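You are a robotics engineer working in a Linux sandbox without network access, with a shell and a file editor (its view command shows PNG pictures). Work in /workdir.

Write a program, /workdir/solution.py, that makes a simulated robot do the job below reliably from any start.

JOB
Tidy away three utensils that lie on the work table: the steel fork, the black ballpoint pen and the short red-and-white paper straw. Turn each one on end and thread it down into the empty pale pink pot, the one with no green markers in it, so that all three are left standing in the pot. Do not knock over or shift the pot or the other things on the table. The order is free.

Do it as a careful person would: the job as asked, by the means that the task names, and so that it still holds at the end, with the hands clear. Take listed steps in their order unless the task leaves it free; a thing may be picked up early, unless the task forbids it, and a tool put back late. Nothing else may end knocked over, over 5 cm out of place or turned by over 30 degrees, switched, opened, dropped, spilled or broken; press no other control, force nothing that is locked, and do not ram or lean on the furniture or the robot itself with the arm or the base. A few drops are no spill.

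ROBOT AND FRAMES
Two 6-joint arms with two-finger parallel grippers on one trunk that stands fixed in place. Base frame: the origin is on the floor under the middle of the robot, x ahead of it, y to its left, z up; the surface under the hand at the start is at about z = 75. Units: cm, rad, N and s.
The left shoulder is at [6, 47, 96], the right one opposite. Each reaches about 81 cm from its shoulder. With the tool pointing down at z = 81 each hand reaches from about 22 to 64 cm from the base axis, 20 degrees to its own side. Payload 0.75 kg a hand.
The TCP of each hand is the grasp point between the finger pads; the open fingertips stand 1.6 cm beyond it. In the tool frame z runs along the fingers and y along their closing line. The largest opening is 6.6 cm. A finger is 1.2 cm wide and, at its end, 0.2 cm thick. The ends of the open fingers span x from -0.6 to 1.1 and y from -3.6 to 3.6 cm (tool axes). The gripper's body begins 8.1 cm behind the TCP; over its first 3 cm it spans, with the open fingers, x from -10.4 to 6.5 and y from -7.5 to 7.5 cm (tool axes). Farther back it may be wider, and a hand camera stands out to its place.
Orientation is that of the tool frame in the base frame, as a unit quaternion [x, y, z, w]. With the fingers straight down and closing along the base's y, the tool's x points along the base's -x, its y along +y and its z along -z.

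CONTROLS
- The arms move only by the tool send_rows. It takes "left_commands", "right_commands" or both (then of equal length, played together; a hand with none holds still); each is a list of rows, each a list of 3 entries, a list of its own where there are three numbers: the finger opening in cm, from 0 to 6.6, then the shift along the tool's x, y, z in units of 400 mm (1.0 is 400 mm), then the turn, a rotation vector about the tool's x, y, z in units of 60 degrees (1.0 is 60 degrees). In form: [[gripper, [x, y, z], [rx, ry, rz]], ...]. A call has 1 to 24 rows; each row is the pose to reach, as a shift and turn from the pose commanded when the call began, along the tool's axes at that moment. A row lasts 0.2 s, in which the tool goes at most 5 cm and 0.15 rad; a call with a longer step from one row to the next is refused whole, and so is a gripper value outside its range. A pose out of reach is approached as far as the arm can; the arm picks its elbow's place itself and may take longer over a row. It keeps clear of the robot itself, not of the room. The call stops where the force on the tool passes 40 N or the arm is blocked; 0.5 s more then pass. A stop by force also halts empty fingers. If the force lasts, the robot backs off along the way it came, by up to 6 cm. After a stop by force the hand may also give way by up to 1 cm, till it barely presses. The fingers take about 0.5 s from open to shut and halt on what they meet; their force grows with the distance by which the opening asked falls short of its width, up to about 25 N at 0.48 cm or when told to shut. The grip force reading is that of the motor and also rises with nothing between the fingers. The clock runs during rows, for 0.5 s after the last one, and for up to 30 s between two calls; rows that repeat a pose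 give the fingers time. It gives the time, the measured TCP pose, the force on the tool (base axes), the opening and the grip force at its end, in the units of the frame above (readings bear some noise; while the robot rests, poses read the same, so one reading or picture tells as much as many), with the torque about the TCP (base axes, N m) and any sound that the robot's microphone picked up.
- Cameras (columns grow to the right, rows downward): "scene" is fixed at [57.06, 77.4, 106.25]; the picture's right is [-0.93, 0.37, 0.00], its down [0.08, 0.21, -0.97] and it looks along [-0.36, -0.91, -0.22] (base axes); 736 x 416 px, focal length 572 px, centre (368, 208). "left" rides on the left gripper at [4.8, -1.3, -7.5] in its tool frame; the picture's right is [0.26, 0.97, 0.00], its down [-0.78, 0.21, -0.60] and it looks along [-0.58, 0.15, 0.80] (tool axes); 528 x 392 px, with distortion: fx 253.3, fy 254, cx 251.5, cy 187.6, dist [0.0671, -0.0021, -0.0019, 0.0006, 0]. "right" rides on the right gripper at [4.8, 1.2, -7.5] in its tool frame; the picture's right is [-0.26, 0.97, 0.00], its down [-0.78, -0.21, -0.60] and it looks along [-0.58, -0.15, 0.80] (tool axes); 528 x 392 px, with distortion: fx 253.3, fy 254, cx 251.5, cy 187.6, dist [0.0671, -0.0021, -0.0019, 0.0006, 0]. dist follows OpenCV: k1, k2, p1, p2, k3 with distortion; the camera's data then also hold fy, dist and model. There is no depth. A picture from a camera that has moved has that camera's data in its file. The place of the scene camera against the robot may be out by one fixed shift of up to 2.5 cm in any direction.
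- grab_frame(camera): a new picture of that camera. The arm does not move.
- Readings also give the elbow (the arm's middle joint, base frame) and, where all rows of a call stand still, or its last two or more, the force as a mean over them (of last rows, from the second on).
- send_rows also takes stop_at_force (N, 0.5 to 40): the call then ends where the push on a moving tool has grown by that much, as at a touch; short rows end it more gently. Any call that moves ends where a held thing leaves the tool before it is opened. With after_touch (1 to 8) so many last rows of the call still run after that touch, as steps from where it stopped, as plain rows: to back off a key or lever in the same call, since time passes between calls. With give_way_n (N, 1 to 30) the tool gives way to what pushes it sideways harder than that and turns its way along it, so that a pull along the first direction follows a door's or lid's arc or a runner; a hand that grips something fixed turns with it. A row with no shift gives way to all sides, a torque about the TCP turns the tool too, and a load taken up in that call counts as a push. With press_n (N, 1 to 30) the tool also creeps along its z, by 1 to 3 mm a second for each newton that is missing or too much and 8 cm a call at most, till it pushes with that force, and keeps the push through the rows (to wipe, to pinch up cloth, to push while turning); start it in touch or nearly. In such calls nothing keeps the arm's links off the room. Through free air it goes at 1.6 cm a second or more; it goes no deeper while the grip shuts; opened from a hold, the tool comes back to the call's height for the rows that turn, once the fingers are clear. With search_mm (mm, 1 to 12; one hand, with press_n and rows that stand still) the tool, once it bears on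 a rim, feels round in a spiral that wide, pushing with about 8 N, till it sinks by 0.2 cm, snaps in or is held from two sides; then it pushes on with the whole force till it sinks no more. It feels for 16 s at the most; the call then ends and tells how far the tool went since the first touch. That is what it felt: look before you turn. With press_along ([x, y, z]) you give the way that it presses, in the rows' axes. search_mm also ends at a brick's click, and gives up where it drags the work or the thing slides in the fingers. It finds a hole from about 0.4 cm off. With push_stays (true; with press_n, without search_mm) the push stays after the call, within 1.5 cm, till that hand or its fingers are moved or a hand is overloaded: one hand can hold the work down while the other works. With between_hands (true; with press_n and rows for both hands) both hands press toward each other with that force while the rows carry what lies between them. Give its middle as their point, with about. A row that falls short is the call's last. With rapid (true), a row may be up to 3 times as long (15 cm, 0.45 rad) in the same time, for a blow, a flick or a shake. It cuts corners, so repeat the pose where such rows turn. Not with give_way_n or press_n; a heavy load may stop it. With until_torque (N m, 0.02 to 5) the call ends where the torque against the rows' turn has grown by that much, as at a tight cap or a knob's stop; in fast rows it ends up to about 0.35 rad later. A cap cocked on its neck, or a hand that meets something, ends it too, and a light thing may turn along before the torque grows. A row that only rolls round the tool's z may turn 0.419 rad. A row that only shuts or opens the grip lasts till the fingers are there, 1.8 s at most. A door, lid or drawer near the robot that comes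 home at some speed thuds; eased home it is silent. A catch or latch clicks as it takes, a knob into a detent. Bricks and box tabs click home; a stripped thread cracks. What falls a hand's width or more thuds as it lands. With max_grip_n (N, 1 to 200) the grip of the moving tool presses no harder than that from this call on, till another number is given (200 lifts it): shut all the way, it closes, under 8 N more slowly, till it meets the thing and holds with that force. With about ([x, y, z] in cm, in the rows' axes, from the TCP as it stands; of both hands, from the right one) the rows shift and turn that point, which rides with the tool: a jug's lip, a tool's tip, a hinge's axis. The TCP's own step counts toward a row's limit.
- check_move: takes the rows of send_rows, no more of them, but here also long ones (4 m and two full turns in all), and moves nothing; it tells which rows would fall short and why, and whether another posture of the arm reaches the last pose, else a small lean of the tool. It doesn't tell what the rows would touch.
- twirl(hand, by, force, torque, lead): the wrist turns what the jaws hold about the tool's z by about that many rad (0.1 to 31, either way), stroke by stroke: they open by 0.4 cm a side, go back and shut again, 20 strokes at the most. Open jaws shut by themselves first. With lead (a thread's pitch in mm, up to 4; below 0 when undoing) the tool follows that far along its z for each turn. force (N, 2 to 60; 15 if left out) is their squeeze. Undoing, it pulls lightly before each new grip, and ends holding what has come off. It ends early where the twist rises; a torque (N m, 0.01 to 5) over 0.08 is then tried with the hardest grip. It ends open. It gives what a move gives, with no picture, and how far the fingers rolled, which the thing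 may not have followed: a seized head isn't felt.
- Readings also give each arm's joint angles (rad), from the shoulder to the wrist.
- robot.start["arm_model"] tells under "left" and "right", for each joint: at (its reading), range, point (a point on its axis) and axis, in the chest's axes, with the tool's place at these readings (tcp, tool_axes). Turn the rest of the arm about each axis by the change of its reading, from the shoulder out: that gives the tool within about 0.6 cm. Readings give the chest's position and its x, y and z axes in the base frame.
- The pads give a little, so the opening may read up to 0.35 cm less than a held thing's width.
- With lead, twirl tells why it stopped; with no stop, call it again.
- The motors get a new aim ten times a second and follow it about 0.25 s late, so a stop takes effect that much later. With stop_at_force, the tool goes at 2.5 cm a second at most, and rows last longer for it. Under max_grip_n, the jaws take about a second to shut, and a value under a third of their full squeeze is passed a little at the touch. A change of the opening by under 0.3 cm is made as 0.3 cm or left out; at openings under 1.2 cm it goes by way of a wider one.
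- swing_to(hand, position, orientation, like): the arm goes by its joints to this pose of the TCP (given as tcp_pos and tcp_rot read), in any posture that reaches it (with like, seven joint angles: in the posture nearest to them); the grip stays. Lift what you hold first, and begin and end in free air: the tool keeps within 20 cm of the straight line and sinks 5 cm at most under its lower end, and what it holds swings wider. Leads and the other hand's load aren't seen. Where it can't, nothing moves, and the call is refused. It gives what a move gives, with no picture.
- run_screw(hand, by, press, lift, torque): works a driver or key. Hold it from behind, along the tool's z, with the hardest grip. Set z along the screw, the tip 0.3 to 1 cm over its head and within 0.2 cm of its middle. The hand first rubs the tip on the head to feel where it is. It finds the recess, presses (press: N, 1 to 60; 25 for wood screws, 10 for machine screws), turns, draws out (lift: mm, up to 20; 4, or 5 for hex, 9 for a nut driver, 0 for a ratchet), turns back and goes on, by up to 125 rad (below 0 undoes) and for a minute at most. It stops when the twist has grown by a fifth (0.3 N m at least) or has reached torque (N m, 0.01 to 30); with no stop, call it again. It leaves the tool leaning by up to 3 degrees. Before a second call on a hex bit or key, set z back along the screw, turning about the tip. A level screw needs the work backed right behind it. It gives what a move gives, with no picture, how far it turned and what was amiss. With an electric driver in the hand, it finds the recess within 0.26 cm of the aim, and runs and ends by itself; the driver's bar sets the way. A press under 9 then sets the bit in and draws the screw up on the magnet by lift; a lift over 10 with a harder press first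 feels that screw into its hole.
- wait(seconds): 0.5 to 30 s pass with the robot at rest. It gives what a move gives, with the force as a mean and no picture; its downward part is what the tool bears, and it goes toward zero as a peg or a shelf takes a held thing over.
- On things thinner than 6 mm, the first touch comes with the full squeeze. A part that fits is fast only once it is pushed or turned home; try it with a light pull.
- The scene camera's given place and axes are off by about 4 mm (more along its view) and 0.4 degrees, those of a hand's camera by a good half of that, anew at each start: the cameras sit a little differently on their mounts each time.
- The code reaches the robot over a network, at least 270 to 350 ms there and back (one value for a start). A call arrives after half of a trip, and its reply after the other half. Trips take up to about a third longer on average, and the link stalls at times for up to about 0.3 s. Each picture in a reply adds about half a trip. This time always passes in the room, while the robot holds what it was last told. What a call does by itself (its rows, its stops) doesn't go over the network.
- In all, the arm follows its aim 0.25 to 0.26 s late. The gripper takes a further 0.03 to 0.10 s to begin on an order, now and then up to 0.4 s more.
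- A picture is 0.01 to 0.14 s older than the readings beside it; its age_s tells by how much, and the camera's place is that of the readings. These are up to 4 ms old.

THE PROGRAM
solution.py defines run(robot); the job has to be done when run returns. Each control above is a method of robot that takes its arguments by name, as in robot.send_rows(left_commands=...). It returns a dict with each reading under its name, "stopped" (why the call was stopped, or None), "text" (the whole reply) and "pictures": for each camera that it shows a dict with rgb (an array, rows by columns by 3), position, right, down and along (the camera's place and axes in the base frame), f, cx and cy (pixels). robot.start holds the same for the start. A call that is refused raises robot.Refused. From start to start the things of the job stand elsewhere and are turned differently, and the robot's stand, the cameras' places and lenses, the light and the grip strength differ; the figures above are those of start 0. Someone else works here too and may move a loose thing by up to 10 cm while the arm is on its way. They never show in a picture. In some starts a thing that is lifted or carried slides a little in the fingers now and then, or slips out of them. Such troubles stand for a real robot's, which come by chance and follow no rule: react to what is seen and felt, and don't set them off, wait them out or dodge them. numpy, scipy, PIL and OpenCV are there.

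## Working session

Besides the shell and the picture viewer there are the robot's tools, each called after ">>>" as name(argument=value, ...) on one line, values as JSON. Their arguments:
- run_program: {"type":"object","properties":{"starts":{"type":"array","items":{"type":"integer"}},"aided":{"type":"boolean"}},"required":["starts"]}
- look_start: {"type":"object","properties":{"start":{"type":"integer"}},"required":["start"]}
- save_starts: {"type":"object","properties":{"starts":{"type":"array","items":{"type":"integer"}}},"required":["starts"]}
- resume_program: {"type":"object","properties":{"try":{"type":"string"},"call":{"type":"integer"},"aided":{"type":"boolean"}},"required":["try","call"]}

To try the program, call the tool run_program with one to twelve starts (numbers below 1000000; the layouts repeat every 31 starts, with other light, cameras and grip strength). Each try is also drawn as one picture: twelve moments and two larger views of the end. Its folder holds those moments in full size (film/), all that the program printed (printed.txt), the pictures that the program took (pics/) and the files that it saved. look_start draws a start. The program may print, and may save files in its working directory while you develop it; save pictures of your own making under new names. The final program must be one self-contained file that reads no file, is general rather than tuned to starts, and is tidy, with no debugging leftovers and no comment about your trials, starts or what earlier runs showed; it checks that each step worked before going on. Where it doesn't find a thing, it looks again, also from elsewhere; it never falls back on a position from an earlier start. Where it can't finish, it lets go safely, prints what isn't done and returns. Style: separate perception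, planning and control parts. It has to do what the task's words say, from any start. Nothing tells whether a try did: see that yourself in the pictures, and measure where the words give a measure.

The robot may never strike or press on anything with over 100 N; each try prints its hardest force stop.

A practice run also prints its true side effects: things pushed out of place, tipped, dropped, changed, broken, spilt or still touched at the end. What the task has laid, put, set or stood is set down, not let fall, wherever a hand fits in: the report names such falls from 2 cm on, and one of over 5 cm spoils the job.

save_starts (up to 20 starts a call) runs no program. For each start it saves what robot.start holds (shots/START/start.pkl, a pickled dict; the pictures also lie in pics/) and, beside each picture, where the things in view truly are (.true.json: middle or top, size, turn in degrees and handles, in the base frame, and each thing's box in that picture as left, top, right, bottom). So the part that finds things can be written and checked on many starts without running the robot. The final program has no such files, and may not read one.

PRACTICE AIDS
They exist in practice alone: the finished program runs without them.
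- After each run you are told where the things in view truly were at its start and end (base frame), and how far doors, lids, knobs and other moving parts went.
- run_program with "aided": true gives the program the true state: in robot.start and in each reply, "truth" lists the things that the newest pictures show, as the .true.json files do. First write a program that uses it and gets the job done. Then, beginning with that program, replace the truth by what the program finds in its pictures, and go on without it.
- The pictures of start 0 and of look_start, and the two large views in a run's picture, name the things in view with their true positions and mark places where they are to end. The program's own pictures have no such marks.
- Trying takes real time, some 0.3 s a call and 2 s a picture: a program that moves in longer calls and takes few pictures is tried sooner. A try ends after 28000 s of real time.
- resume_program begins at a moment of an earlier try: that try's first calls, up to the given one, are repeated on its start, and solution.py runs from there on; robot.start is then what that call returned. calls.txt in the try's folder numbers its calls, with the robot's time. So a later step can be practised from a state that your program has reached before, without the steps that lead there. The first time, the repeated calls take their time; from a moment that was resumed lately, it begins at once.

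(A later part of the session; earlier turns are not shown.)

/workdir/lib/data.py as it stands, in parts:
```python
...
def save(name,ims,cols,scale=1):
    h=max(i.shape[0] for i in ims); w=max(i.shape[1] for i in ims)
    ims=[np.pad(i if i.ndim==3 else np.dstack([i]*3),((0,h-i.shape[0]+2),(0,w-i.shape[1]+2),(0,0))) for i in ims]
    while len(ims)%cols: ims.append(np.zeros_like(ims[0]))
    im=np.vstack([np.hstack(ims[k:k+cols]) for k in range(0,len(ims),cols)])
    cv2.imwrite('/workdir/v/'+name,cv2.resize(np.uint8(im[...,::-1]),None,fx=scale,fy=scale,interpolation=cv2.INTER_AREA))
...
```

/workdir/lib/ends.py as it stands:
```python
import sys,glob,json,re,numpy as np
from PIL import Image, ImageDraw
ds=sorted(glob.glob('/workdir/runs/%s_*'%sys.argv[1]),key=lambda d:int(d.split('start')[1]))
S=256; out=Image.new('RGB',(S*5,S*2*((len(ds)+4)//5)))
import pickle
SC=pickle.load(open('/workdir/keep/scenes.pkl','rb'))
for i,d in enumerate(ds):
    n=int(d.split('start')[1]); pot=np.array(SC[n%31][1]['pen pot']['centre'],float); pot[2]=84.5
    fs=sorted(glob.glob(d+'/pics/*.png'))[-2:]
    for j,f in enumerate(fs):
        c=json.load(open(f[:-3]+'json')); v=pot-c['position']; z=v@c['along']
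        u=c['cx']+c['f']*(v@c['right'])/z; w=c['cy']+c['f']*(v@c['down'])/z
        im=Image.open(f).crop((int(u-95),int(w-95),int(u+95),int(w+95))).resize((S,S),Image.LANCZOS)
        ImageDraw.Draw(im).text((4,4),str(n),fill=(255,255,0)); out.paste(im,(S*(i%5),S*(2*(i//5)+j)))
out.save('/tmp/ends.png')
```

>>> run_program(starts=[639,640,641,642,643,644,645,646,647,648,649,650])

```text
start 639: the program ran to its end; ended at 294 s after 131 calls; force stops 0; side effects: none; picture: runs/079_start639/film.png
truly, at the start (base frame, cm): fork middle [45.1, -8.5, 75.8], turned 0.0 degrees; pot top [26.1, 7.6, 75.7], turned 51.0 degrees; ballpoint pen middle [27.6, 26.3, 75.4], turned 144.0 degrees; paper straw middle [58.7, 12.1, 75.6], turned 177.0 degrees; pen pot middle [26.1, 7.6, 79.4], turned 51.0 degrees; used glove middle [54.1, 24.8, 76.4]; record card middle [54.8, -3.6, 75.1], turned -88.0 degrees; scent menu middle [57.0, 24.7, 75.1], turned -88.0 degrees; metal sheet middle [58.3, 17.4, 75.0], turned -89.0 degrees; instruction card middle [58.5, 11.3, 75.2], turned -90.0 degrees; scent menu middle [59.0, 12.0, 75.1], turned -91.0 degrees; ink pad middle [51.0, 52.5, 75.8], turned -90.0 degrees; jigger middle [67.3, -5.2, 79.3], turned -90.0 degrees; mixing glass middle [74.1, 24.6, 83.2], turned -90.0 degrees; spray button middle [67.5, -29.4, 85.4], slid to -0.0 (shut 0.0, open 0.4); scent strip middle [68.2, 9.1, 75.2], turned 95.0 degrees
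truly, at the end (base frame, cm): fork middle [28.2, 9.0, 82.9], turned -152.0 degrees; pot top [26.1, 7.6, 75.7], turned 51.0 degrees; ballpoint pen middle [28.1, 7.2, 82.4], turned -157.0 degrees; paper straw middle [28.4, 7.9, 80.8], turned 55.0 degrees; rubber stamp middle [44.5, 63.5, 78.9], turned -90.0 degrees; ink pad middle [51.0, 52.5, 75.8], turned -90.0 degrees; dial middle [47.0, 72.5, 79.8], turned to 0.0 degrees (shut 0.0, open 355.0); kitchen timer middle [47.0, 72.5, 76.7], turned -90.0 degrees; gift card middle [56.0, 64.5, 75.0], turned -86.0 degrees
truly, parts that move: spray button slides from 0 (shut) to 4 (open) mm: -0 at the start, -0 to -0 on the way, -0 at the end; dial turns from 0 (shut) to 355 (open) degrees: 0 at the start, 0 to 0 on the way, 0 at the end
All three stand in the pot.

start 640: the program ran to its end; ended at 307 s after 159 calls; force stops 0; side effects: none; picture: runs/079_start640/film.png
truly, at the start (base frame, cm): fork middle [50.1, -3.5, 75.8], turned 0.0 degrees; pot top [44.6, 11.9, 75.7], turned -7.0 degrees; ballpoint pen middle [27.8, 27.7, 75.4], turned 172.0 degrees; paper straw middle [59.9, 14.6, 75.6], turned 170.0 degrees; pen pot middle [44.6, 11.9, 79.4], turned -7.0 degrees; used glove middle [59.1, 29.8, 76.4]; metal sheet middle [62.9, -58.8, 75.1], turned -93.0 degrees; scent menu middle [62.0, 29.7, 75.1], turned -88.0 degrees; metal sheet middle [63.3, 22.4, 75.0], turned -89.0 degrees; candle jar middle [68.9, -50.1, 79.8], turned -20.0 degrees; instruction card middle [63.5, 16.3, 75.2], turned -90.0 degrees; scent menu middle [64.0, 17.0, 75.1], turned -91.0 degrees; ink pad middle [56.0, 57.5, 75.8], turned -90.0 degrees; mixing glass middle [79.1, 29.6, 83.2], turned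 -90.0 degrees; record card middle [59.8, 1.4, 75.1], turned -88.0 degrees
truly, at the end (base frame, cm): fork middle [47.2, 11.3, 83.0], turned 153.0 degrees; pot top [44.6, 11.9, 75.7], turned -7.0 degrees; ballpoint pen middle [45.7, 10.6, 82.3], turned 151.0 degrees; paper straw middle [45.0, 10.1, 80.6], turned -39.0 degrees
truly, parts that move: dial turns from 0 (shut) to 355 (open) degrees: 0 at the start, 0 to 0 on the way, 0 at the end; spray button slides from 0 (shut) to 4 (open) mm: -0 at the start, -0 to -0 on the way, -0 at the end
All three stand in the pot.

start 641: the program ran to its end; ended at 332 s after 174 calls; force stops 1, the hardest at 40 N; side effects: none; picture: runs/079_start641/film.png
truly, at the start (base frame, cm): fork middle [45.1, -8.5, 75.8], turned 0.0 degrees; pot top [27.5, 6.8, 75.7], turned -180.0 degrees; ballpoint pen middle [32.8, 21.5, 75.4], turned 20.0 degrees; paper straw middle [62.3, 14.3, 75.6], turned -159.0 degrees; pen pot middle [27.5, 6.8, 79.4], turned -180.0 degrees; used glove middle [54.1, 24.8, 76.4]; scent menu middle [57.0, 24.7, 75.1], turned -88.0 degrees; record card middle [54.8, -3.6, 75.1], turned -88.0 degrees; metal sheet middle [58.3, 17.4, 75.0], turned -89.0 degrees; ink pad middle [51.0, 52.5, 75.8], turned -90.0 degrees; instruction card middle [58.5, 11.3, 75.2], turned -90.0 degrees; scent menu middle [59.0, 12.0, 75.1], turned -91.0 degrees; jigger middle [67.3, -5.3, 79.3], turned -90.0 degrees; mixing glass middle [74.1, 24.6, 83.2], turned -90.0 degrees; rubber stamp middle [44.5, 63.5, 78.9], turned -90.0 degrees; spray button middle [67.5, -29.4, 85.4], slid to -0.0 (shut 0.0, open 0.4)
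truly, at the end (base frame, cm): fork middle [29.4, 8.6, 83.0], turned -152.0 degrees; pot top [27.5, 6.8, 75.7], turned -180.0 degrees; ballpoint pen middle [29.4, 7.0, 82.4], turned -29.0 degrees; paper straw middle [28.8, 4.9, 80.6], turned 19.0 degrees; rubber stamp middle [44.5, 63.5, 78.9], turned -90.0 degrees; ink pad middle [51.0, 52.5, 75.8], turned -90.0 degrees; metal sheet middle [57.9, -63.8, 75.1], turned -93.0 degrees
truly, parts that move: spray button slides from 0 (shut) to 4 (open) mm: -0 at the start, -0 to -0 on the way, -0 at the end; dial turns from 0 (shut) to 355 (open) degrees: 0 at the start, 0 to 0 on the way, 0 at the end
fork: the right arm did not finish its move: stopped in row 1 (right hand): the force on the tool passed its limit at 40 N (the readings are from after the stop); the commanded pose is now the measured one
All three stand in the pot.

start 642: the program ran to its end; ended at 283 s after 130 calls; force stops 0; side effects: none; picture: runs/079_start642/film.png
truly, at the start (base frame, cm): fork middle [45.1, -8.5, 75.8], turned 0.0 degrees; pot top [37.4, 11.2, 75.7], turned -112.0 degrees; ballpoint pen middle [27.3, 30.7, 75.4], turned -10.0 degrees; paper straw middle [62.5, 12.1, 75.6], turned 133.0 degrees; pen pot middle [37.4, 11.2, 79.4], turned -112.0 degrees; used glove middle [54.1, 24.8, 76.4]; scent menu middle [57.0, 24.7, 75.1], turned -88.0 degrees; ink pad middle [51.0, 52.5, 75.8], turned -90.0 degrees; metal sheet middle [58.3, 17.4, 75.0], turned -89.0 degrees; record card middle [54.8, -3.6, 75.1], turned -88.0 degrees; rubber stamp middle [44.5, 63.5, 78.9], turned -90.0 degrees; instruction card middle [58.5, 11.3, 75.2], turned -90.0 degrees; scent menu middle [59.0, 12.0, 75.1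], turned -91.0 degrees; mixing glass middle [74.1, 24.6, 83.2], turned -90.0 degrees
truly, at the end (base frame, cm): fork middle [37.1, 13.8, 82.9], turned -79.0 degrees; pot top [37.4, 11.2, 75.7], turned -112.0 degrees; ballpoint pen middle [38.6, 9.5, 82.5], turned -14.0 degrees; paper straw middle [38.4, 9.4, 80.4], turned 24.0 degrees; rubber stamp middle [44.5, 63.5, 78.9], turned -90.0 degrees; ink pad middle [51.0, 52.5, 75.8], turned -90.0 degrees; dial middle [47.0, 72.5, 79.8], turned to 0.0 degrees (shut 0.0, open 355.0); kitchen timer middle [47.0, 72.5, 76.7], turned -90.0 degrees; gift card middle [56.0, 64.5, 75.0], turned -86.0 degrees; metal sheet middle [57.9, -63.8, 75.1], turned -93.0 degrees
truly, parts that move: dial turns from 0 (shut) to 355 (open) degrees: 0 at the start, 0 to 0 on the way, 0 at the end; spray button slides from 0 (shut) to 4 (open) mm: -0 at the start, -0 to -0 on the way, -0 at the end
All three stand in the pot.

start 643: the program ran to its end; ended at 297 s after 134 calls; force stops 0; side effects: none; picture: runs/079_start643/film.png
truly, at the start (base frame, cm): fork middle [45.1, -8.5, 75.8], turned 0.0 degrees; pot top [27.6, 2.0, 75.7], turned 123.0 degrees; ballpoint pen middle [28.9, 22.4, 75.4], turned 110.0 degrees; paper straw middle [61.2, 15.0, 75.6], turned 168.0 degrees; pen pot middle [27.6, 2.0, 79.4], turned 123.0 degrees; used glove middle [54.1, 24.8, 76.4]; scent menu middle [57.0, 24.7, 75.1], turned -88.0 degrees; metal sheet middle [58.3, 17.4, 75.0], turned -89.0 degrees; instruction card middle [58.5, 11.3, 75.2], turned -90.0 degrees; scent menu middle [59.0, 12.0, 75.1], turned -91.0 degrees; record card middle [54.8, -3.6, 75.1], turned -88.0 degrees; ink pad middle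 [51.0, 52.5, 75.8], turned -90.0 degrees; scent strip middle [68.2, 9.1, 75.2], turned 95.0 degrees; mixing glass middle [74.1, 24.6, 83.2], turned -90.0 degrees
truly, at the end (base frame, cm): fork middle [29.6, 2.2, 83.4], turned -163.0 degrees; pot top [27.6, 2.0, 75.7], turned 122.0 degrees; ballpoint pen middle [29.2, 2.7, 82.3], turned -172.0 degrees; paper straw middle [29.3, 1.1, 80.7], turned 13.0 degrees; rubber stamp middle [44.5, 63.5, 78.9], turned -90.0 degrees; ink pad middle [51.0, 52.5, 75.8], turned -90.0 degrees; dial middle [47.0, 72.5, 79.8], turned to 0.0 degrees (shut 0.0, open 355.0); kitchen timer middle [47.0, 72.5, 76.7], turned -90.0 degrees; gift card middle [56.0, 64.5, 75.0], turned -86.0 degrees
truly, parts that move: dial turns from 0 (shut) to 355 (open) degrees: 0 at the start, 0 to 0 on the way, 0 at the end; spray button slides from 0 (shut) to 4 (open) mm: -0 at the start, -0 to -0 on the way, -0 at the end
All three stand in the pot.

start 644: the program ran to its end; ended at 287 s after 135 calls; force stops 0; side effects: none; picture: runs/079_start644/film.png
truly, at the start (base frame, cm): fork middle [45.1, -13.5, 75.8], turned 0.0 degrees; pot top [28.3, -4.7, 75.7], turned -61.0 degrees; ballpoint pen middle [34.2, 20.0, 75.4], turned 96.0 degrees; paper straw middle [61.9, 7.6, 75.6], turned 126.0 degrees; pen pot middle [28.3, -4.7, 79.4], turned -61.0 degrees; record card middle [54.8, -8.6, 75.1], turned -88.0 degrees; used glove middle [54.1, 19.8, 76.4]; instruction card middle [58.5, 6.3, 75.2], turned -90.0 degrees; scent menu middle [57.0, 19.7, 75.1], turned -88.0 degrees; scent menu middle [59.0, 7.0, 75.1], turned -91.0 degrees; jigger middle [67.3, -10.2, 79.3], turned -90.0 degrees; metal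 sheet middle [58.3, 12.4, 75.0], turned -89.0 degrees; spray button middle [67.5, -34.4, 85.4], slid to -0.0 (shut 0.0, open 0.4); scent strip middle [68.2, 4.1, 75.2], turned 95.0 degrees; spray head middle [67.5, -34.4, 80.1], turned -50.0 degrees; wipe sachet middle [70.9, -18.3, 75.1], turned 172.0 degrees
truly, at the end (base frame, cm): fork middle [31.0, -4.8, 83.0], turned 166.0 degrees; pot top [28.3, -4.7, 75.7], turned -62.0 degrees; ballpoint pen middle [29.4, -6.2, 82.4], turned 157.0 degrees; paper straw middle [29.0, -5.3, 80.4], turned -9.0 degrees; rubber stamp middle [44.5, 58.5, 78.9], turned -90.0 degrees; dial middle [47.0, 67.5, 79.8], turned to 0.0 degrees (shut 0.0, open 355.0); ink pad middle [51.0, 47.5, 75.8], turned -90.0 degrees; kitchen timer middle [47.0, 67.5, 76.7], turned -90.0 degrees; gift card middle [56.0, 59.5, 75.0], turned -86.0 degrees
truly, parts that move: spray button slides from 0 (shut) to 4 (open) mm: -0 at the start, -0 to -0 on the way, -0 at the end; dial turns from 0 (shut) to 355 (open) degrees: 0 at the start, 0 to 0 on the way, 0 at the end; kitchen scale tare button slides from 0 (shut) to 2 (open) mm: -0 at the start, -0 to -0 on the way, -0 at the end
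All three stand in the pot.

start 645: the program ran to its end; ended at 273 s after 131 calls; force stops 0; side effects: none; picture: runs/079_start645/film.png
truly, at the start (base frame, cm): fork middle [45.1, -13.5, 75.8], turned 0.0 degrees; pot top [33.4, -2.3, 75.7], turned 28.0 degrees; ballpoint pen middle [28.4, 26.9, 75.4], turned 9.0 degrees; paper straw middle [57.6, 5.1, 75.6], turned -134.0 degrees; used glove middle [54.1, 19.8, 76.4]; pen pot middle [33.4, -2.3, 79.4], turned 28.0 degrees; scent menu middle [57.0, 19.7, 75.1], turned -88.0 degrees; metal sheet middle [58.3, 12.4, 75.0], turned -89.0 degrees; ink pad middle [51.0, 47.5, 75.8], turned -90.0 degrees; scent menu middle [59.0, 7.0, 75.1], turned -91.0 degrees; instruction card middle [58.5, 6.3, 75.2], turned -90.0 degrees; mixing glass middle [74.1, 19.6, 83.2], turned -90.0 degrees; record card middle [54.8, -8.6, 75.1], turned -88.0 degrees; putty lump middle [74.5, 37.2, 75.9], turned 16.0 degrees; putty lump middle [73.5, 39.4, 75.8], turned -34.0 degrees; scent strip middle [68.2, 4.1, 75.2], turned 95.0 degrees
truly, at the end (base frame, cm): fork middle [36.0, -1.5, 83.1], turned -179.0 degrees; pot top [33.4, -2.3, 75.7], turned 28.0 degrees; ballpoint pen middle [34.9, -3.3, 82.3], turned -8.0 degrees; paper straw middle [34.1, -2.4, 80.3], turned -1.0 degrees; rubber stamp middle [44.5, 58.5, 78.9], turned -90.0 degrees; dial middle [47.0, 67.5, 79.8], turned to 0.0 degrees (shut 0.0, open 355.0); ink pad middle [51.0, 47.5, 75.8], turned -90.0 degrees; kitchen timer middle [47.0, 67.5, 76.7], turned -90.0 degrees; gift card middle [56.0, 59.5, 75.0], turned -86.0 degrees
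truly, parts that move: dial turns from 0 (shut) to 355 (open) degrees: 0 at the start, 0 to 0 on the way, 0 at the end; spray button slides from 0 (shut) to 4 (open) mm: -0 at the start, -0 to -0 on the way, -0 at the end
All three stand in the pot.

start 646: the program ran to its end; ended at 273 s after 129 calls; force stops 0; side effects: none; picture: runs/079_start646/film.png
truly, at the start (base frame, cm): fork middle [45.1, -8.5, 75.8], turned 0.0 degrees; pot top [22.7, 15.2, 75.7], turned -75.0 degrees; ballpoint pen middle [37.8, 28.1, 75.4], turned -171.0 degrees; paper straw middle [58.6, 13.4, 75.6], turned 17.0 degrees; pen pot middle [22.7, 15.2, 79.4], turned -75.0 degrees; used glove middle [54.1, 24.8, 76.4]; scent menu middle [57.0, 24.7, 75.1], turned -88.0 degrees; record card middle [54.8, -3.6, 75.1], turned -88.0 degrees; ink pad middle [51.0, 52.5, 75.8], turned -90.0 degrees; metal sheet middle [58.3, 17.4, 75.0], turned -89.0 degrees; instruction card middle [58.5, 11.3, 75.2], turned -90.0 degrees; scent menu middle [59.0, 12.0, 75.1], turned -91.0 degrees; rubber stamp middle [44.5, 63.5, 78.9], turned -90.0 degrees; jigger middle [67.3, -5.3, 79.3], turned -90.0 degrees; mixing glass middle [74.1, 24.6, 83.2], turned -90.0 degrees
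truly, at the end (base frame, cm): fork middle [21.7, 17.5, 83.0], turned -75.0 degrees; pot top [22.7, 15.2, 75.7], turned -75.0 degrees; ballpoint pen middle [24.2, 16.3, 82.3], turned 11.0 degrees; paper straw middle [23.8, 15.3, 80.4], turned 162.0 degrees; pen pot middle [22.7, 15.2, 79.4], turned -75.0 degrees
truly, parts that move: dial turns from 0 (shut) to 355 (open) degrees: 0 at the start, 0 to 0 on the way, 0 at the end; spray button slides from 0 (shut) to 4 (open) mm: -0 at the start, -0 to -0 on the way, -0 at the end
All three stand in the pot.

start 647: the program ran to its end; ended at 260 s after 130 calls; force stops 0; side effects: none; picture: runs/079_start647/film.png
truly, at the start (base frame, cm): fork middle [45.1, -8.5, 75.8], turned 0.0 degrees; pot top [34.6, 15.4, 75.7], turned -155.0 degrees; ballpoint pen middle [34.1, 33.6, 75.4], turned 93.0 degrees; paper straw middle [53.5, 12.3, 75.6], turned 87.0 degrees; pen pot middle [34.6, 15.4, 79.4], turned -155.0 degrees; used glove middle [54.1, 24.8, 76.4]; record card middle [54.8, -3.6, 75.1], turned -88.0 degrees; scent menu middle [57.0, 24.7, 75.1], turned -88.0 degrees; ink pad middle [51.0, 52.5, 75.8], turned -90.0 degrees; metal sheet middle [58.3, 17.4, 75.0], turned -89.0 degrees; instruction card middle [58.5, 11.3, 75.2], turned -90.0 degrees; scent menu middle [59.0, 12.0, 75.1], turned -91.0 degrees; rubber stamp middle [44.5, 63.5, 78.9], turned -90.0 degrees; mixing glass middle [74.1, 24.6, 83.2], turned -90.0 degrees; jigger middle [67.3, -5.3, 79.3], turned -90.0 degrees; putty lump middle [73.5, 44.4, 75.8], turned -34.0 degrees
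truly, at the end (base frame, cm): fork middle [34.3, 17.9, 82.9], turned -88.0 degrees; pot top [34.6, 15.4, 75.7], turned -155.0 degrees; ballpoint pen middle [36.3, 16.4, 82.5], turned -6.0 degrees; paper straw middle [34.8, 13.2, 80.5], turned -4.0 degrees; ink pad middle [51.0, 52.5, 75.8], turned -90.0 degrees; pen pot middle [34.6, 15.4, 79.4], turned -155.0 degrees
truly, parts that move: dial turns from 0 (shut) to 355 (open) degrees: 0 at the start, 0 to 0 on the way, 0 at the end; spray button slides from 0 (shut) to 4 (open) mm: -0 at the start, -0 to -0 on the way, -0 at the end
All three stand in the pot.

start 648: the program ran to its end; ended at 342 s after 172 calls; force stops 0; side effects: none; picture: runs/079_start648/film.png
truly, at the start (base frame, cm): fork middle [45.1, -8.5, 75.8], turned 0.0 degrees; pot top [26.9, 17.9, 75.7], turned 56.0 degrees; ballpoint pen middle [32.4, 39.4, 75.4], turned 129.0 degrees; paper straw middle [53.9, 10.4, 75.6], turned 73.0 degrees; used glove middle [54.1, 24.8, 76.4]; pen pot middle [26.9, 17.9, 79.4], turned 56.0 degrees; ink pad middle [51.0, 52.5, 75.8], turned -90.0 degrees; scent menu middle [57.0, 24.7, 75.1], turned -88.0 degrees; record card middle [54.8, -3.6, 75.1], turned -88.0 degrees; rubber stamp middle [44.5, 63.5, 78.9], turned -90.0 degrees; metal sheet middle [58.3, 17.4, 75.0], turned -89.0 degrees; scent menu middle [59.0, 12.0, 75.1], turned -91.0 degrees; instruction card middle [58.5, 11.3, 75.2], turned -90.0 degrees; jigger middle [67.3, -5.3, 79.3], turned -90.0 degrees; mixing glass middle [74.1, 24.6, 83.2], turned -90.0 degrees; gift card middle [56.0, 64.5, 75.0], turned -86.0 degrees
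truly, at the end (base frame, cm): fork middle [29.4, 17.0, 83.0], turned 151.0 degrees; pot top [26.9, 17.9, 75.7], turned 56.0 degrees; ballpoint pen middle [27.3, 15.8, 82.8], turned -50.0 degrees; paper straw middle [27.3, 16.6, 80.4], turned -28.0 degrees; ink pad middle [51.0, 52.5, 75.8], turned -90.0 degrees; pen pot middle [26.9, 17.9, 79.4], turned 56.0 degrees
truly, parts that move: dial turns from 0 (shut) to 355 (open) degrees: 0 at the start, 0 to 0 on the way, 0 at the end; spray button slides from 0 (shut) to 4 (open) mm: -0 at the start, -0 to -0 on the way, -0 at the end
All three stand in the pot.

start 649: the program ran to its end; ended at 489 s after 213 calls; force stops 0; side effects: none; picture: runs/079_start649/film.png
truly, at the start (base frame, cm): fork middle [45.1, -8.5, 75.8], turned 0.0 degrees; pot top [38.5, 4.8, 75.7], turned 178.0 degrees; ballpoint pen middle [32.7, 26.4, 75.4], turned -158.0 degrees; paper straw middle [58.1, 15.5, 75.6], turned 175.0 degrees; used glove middle [54.1, 24.8, 76.4]; scent menu middle [57.0, 24.7, 75.1], turned -88.0 degrees; pen pot middle [38.5, 4.8, 79.4], turned 178.0 degrees; metal sheet middle [58.3, 17.4, 75.0], turned -89.0 degrees; ink pad middle [51.0, 52.5, 75.8], turned -90.0 degrees; scent menu middle [59.0, 12.0, 75.1], turned -91.0 degrees; instruction card middle [58.5, 11.3, 75.2], turned -90.0 degrees; mixing glass middle [74.1, 24.6, 83.2], turned -90.0 degrees; rubber stamp middle [44.5, 63.5, 78.9], turned -90.0 degrees; record card middle [54.8, -3.6, 75.1], turned -88.0 degrees; putty lump middle [74.4, 42.2, 75.9], turned 16.0 degrees; putty lump middle [73.4, 44.5, 75.8], turned -34.0 degrees
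truly, at the end (base frame, cm): fork middle [40.8, 4.0, 83.3], turned 142.0 degrees; pot top [38.5, 4.8, 75.7], turned 178.0 degrees; ballpoint pen middle [39.3, 3.2, 82.3], turned 139.0 degrees; paper straw middle [38.7, 4.8, 80.1], turned -41.0 degrees; rubber stamp middle [44.5, 63.5, 78.9], turned -90.0 degrees; ink pad middle [51.0, 52.5, 75.8], turned -90.0 degrees; dial middle [47.0, 72.5, 79.8], turned to 0.0 degrees (shut 0.0, open 355.0); kitchen timer middle [47.0, 72.5, 76.7], turned -90.0 degrees; gift card middle [56.0, 64.5, 75.0], turned -86.0 degrees; metal sheet middle [57.9, -63.8, 75.1], turned -93.0 degrees; candle jar middle [63.9, -55.1, 79.8], turned -20.0 degrees
truly, parts that move: dial turns from 0 (shut) to 355 (open) degrees: 0 at the start, 0 to 0 on the way, 0 at the end; spray button slides from 0 (shut) to 4 (open) mm: -0 at the start, -0 to -0 on the way, -0 at the end
fork: the right arm did not finish its move: stopped in row 5 (right hand): the held thing left the tool; the commanded pose is now the measured one
fork: it is not seen standing in the pot
All three stand in the pot.

start 650: the program ran to its end; ended at 286 s after 132 calls; force stops 0; side effects: none; picture: runs/079_start650/film.png
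truly, at the start (base frame, cm): fork middle [33.0, -30.8, 75.8], turned -45.0 degrees; pot top [37.3, -3.3, 75.7], turned -19.0 degrees; ballpoint pen middle [47.6, 8.9, 75.4], turned 178.0 degrees; paper straw middle [57.1, -29.1, 75.6], turned -137.0 degrees; pen pot middle [37.3, -3.3, 79.4], turned -19.0 degrees; record card middle [43.3, -34.2, 75.1], turned -133.0 degrees; jigger middle [50.9, -44.2, 79.3], turned -135.0 degrees; instruction card middle [56.4, -26.3, 75.2], turned -135.0 degrees; scent menu middle [57.3, -26.2, 75.1], turned -136.0 degrees; metal sheet middle [60.6, -21.9, 75.0], turned -134.0 degrees; scent strip middle [61.7, -34.7, 75.2], turned 50.0 degrees; crumpled tissue middle [55.7, -49.0, 76.3]; wipe sachet middle [47.8, -52.5, 75.1], turned 127.0 degrees; used glove middle [62.9, -13.6, 76.4]; spray button middle [34.0, -61.4, 85.4], slid to -0.0 (shut 0.0, open 0.4); scent strip middle [64.3, -38.5, 75.0], turned 53.0 degrees
truly, at the end (base frame, cm): fork middle [39.8, -2.4, 83.0], turned -173.0 degrees; pot top [37.3, -3.2, 75.7], turned -19.0 degrees; ballpoint pen middle [37.0, -5.0, 82.3], turned -123.0 degrees; paper straw middle [37.9, -4.7, 80.3], turned 12.0 degrees; spray button middle [34.0, -61.4, 85.4], slid to -0.0 (shut 0.0, open 0.4); spray head middle [34.0, -61.4, 80.1], turned -95.0 degrees; spray bottle middle [34.0, -61.4, 79.0], turned -95.0 degrees; jigger middle [50.9, -44.2, 79.3], turned -135.0 degrees; wipe sachet middle [47.8, -52.5, 75.1], turned 127.0 degrees; scent strip middle [23.6, -73.0, 78.3], turned -165.0 degrees; record card middle [43.3, -34.2, 75.1], turned -133.0 degrees; dish with the black cherry strip middle [28.8, -72.7, 76.5], turned -135.0 degrees; scent strip middle [25.4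, -75.2, 77.9], turned -145.0 degrees; scent strip middle [26.2, -76.4, 78.0], turned -142.0 degrees; crumpled tissue middle [55.7, -49.0, 76.3]; scent strip middle [29.1, -75.3, 75.5], turned -157.0 degrees
truly, parts that move: spray button slides from 0 (shut) to 4 (open) mm: -0 at the start, -0 to -0 on the way, -0 at the end
All three stand in the pot.
```

```bash
cd /workdir && python lib/ends.py 079 && python -c "
from PIL import Image
im=Image.open('/tmp/ends.png'); im.resize((im.width*3//4,im.height*3//4),Image.LANCZOS).save('/tmp/ends.png')"; md5sum solution.py
```

```text
19c82d41a2b078b354dc44f6ead20f3d  solution.py
```

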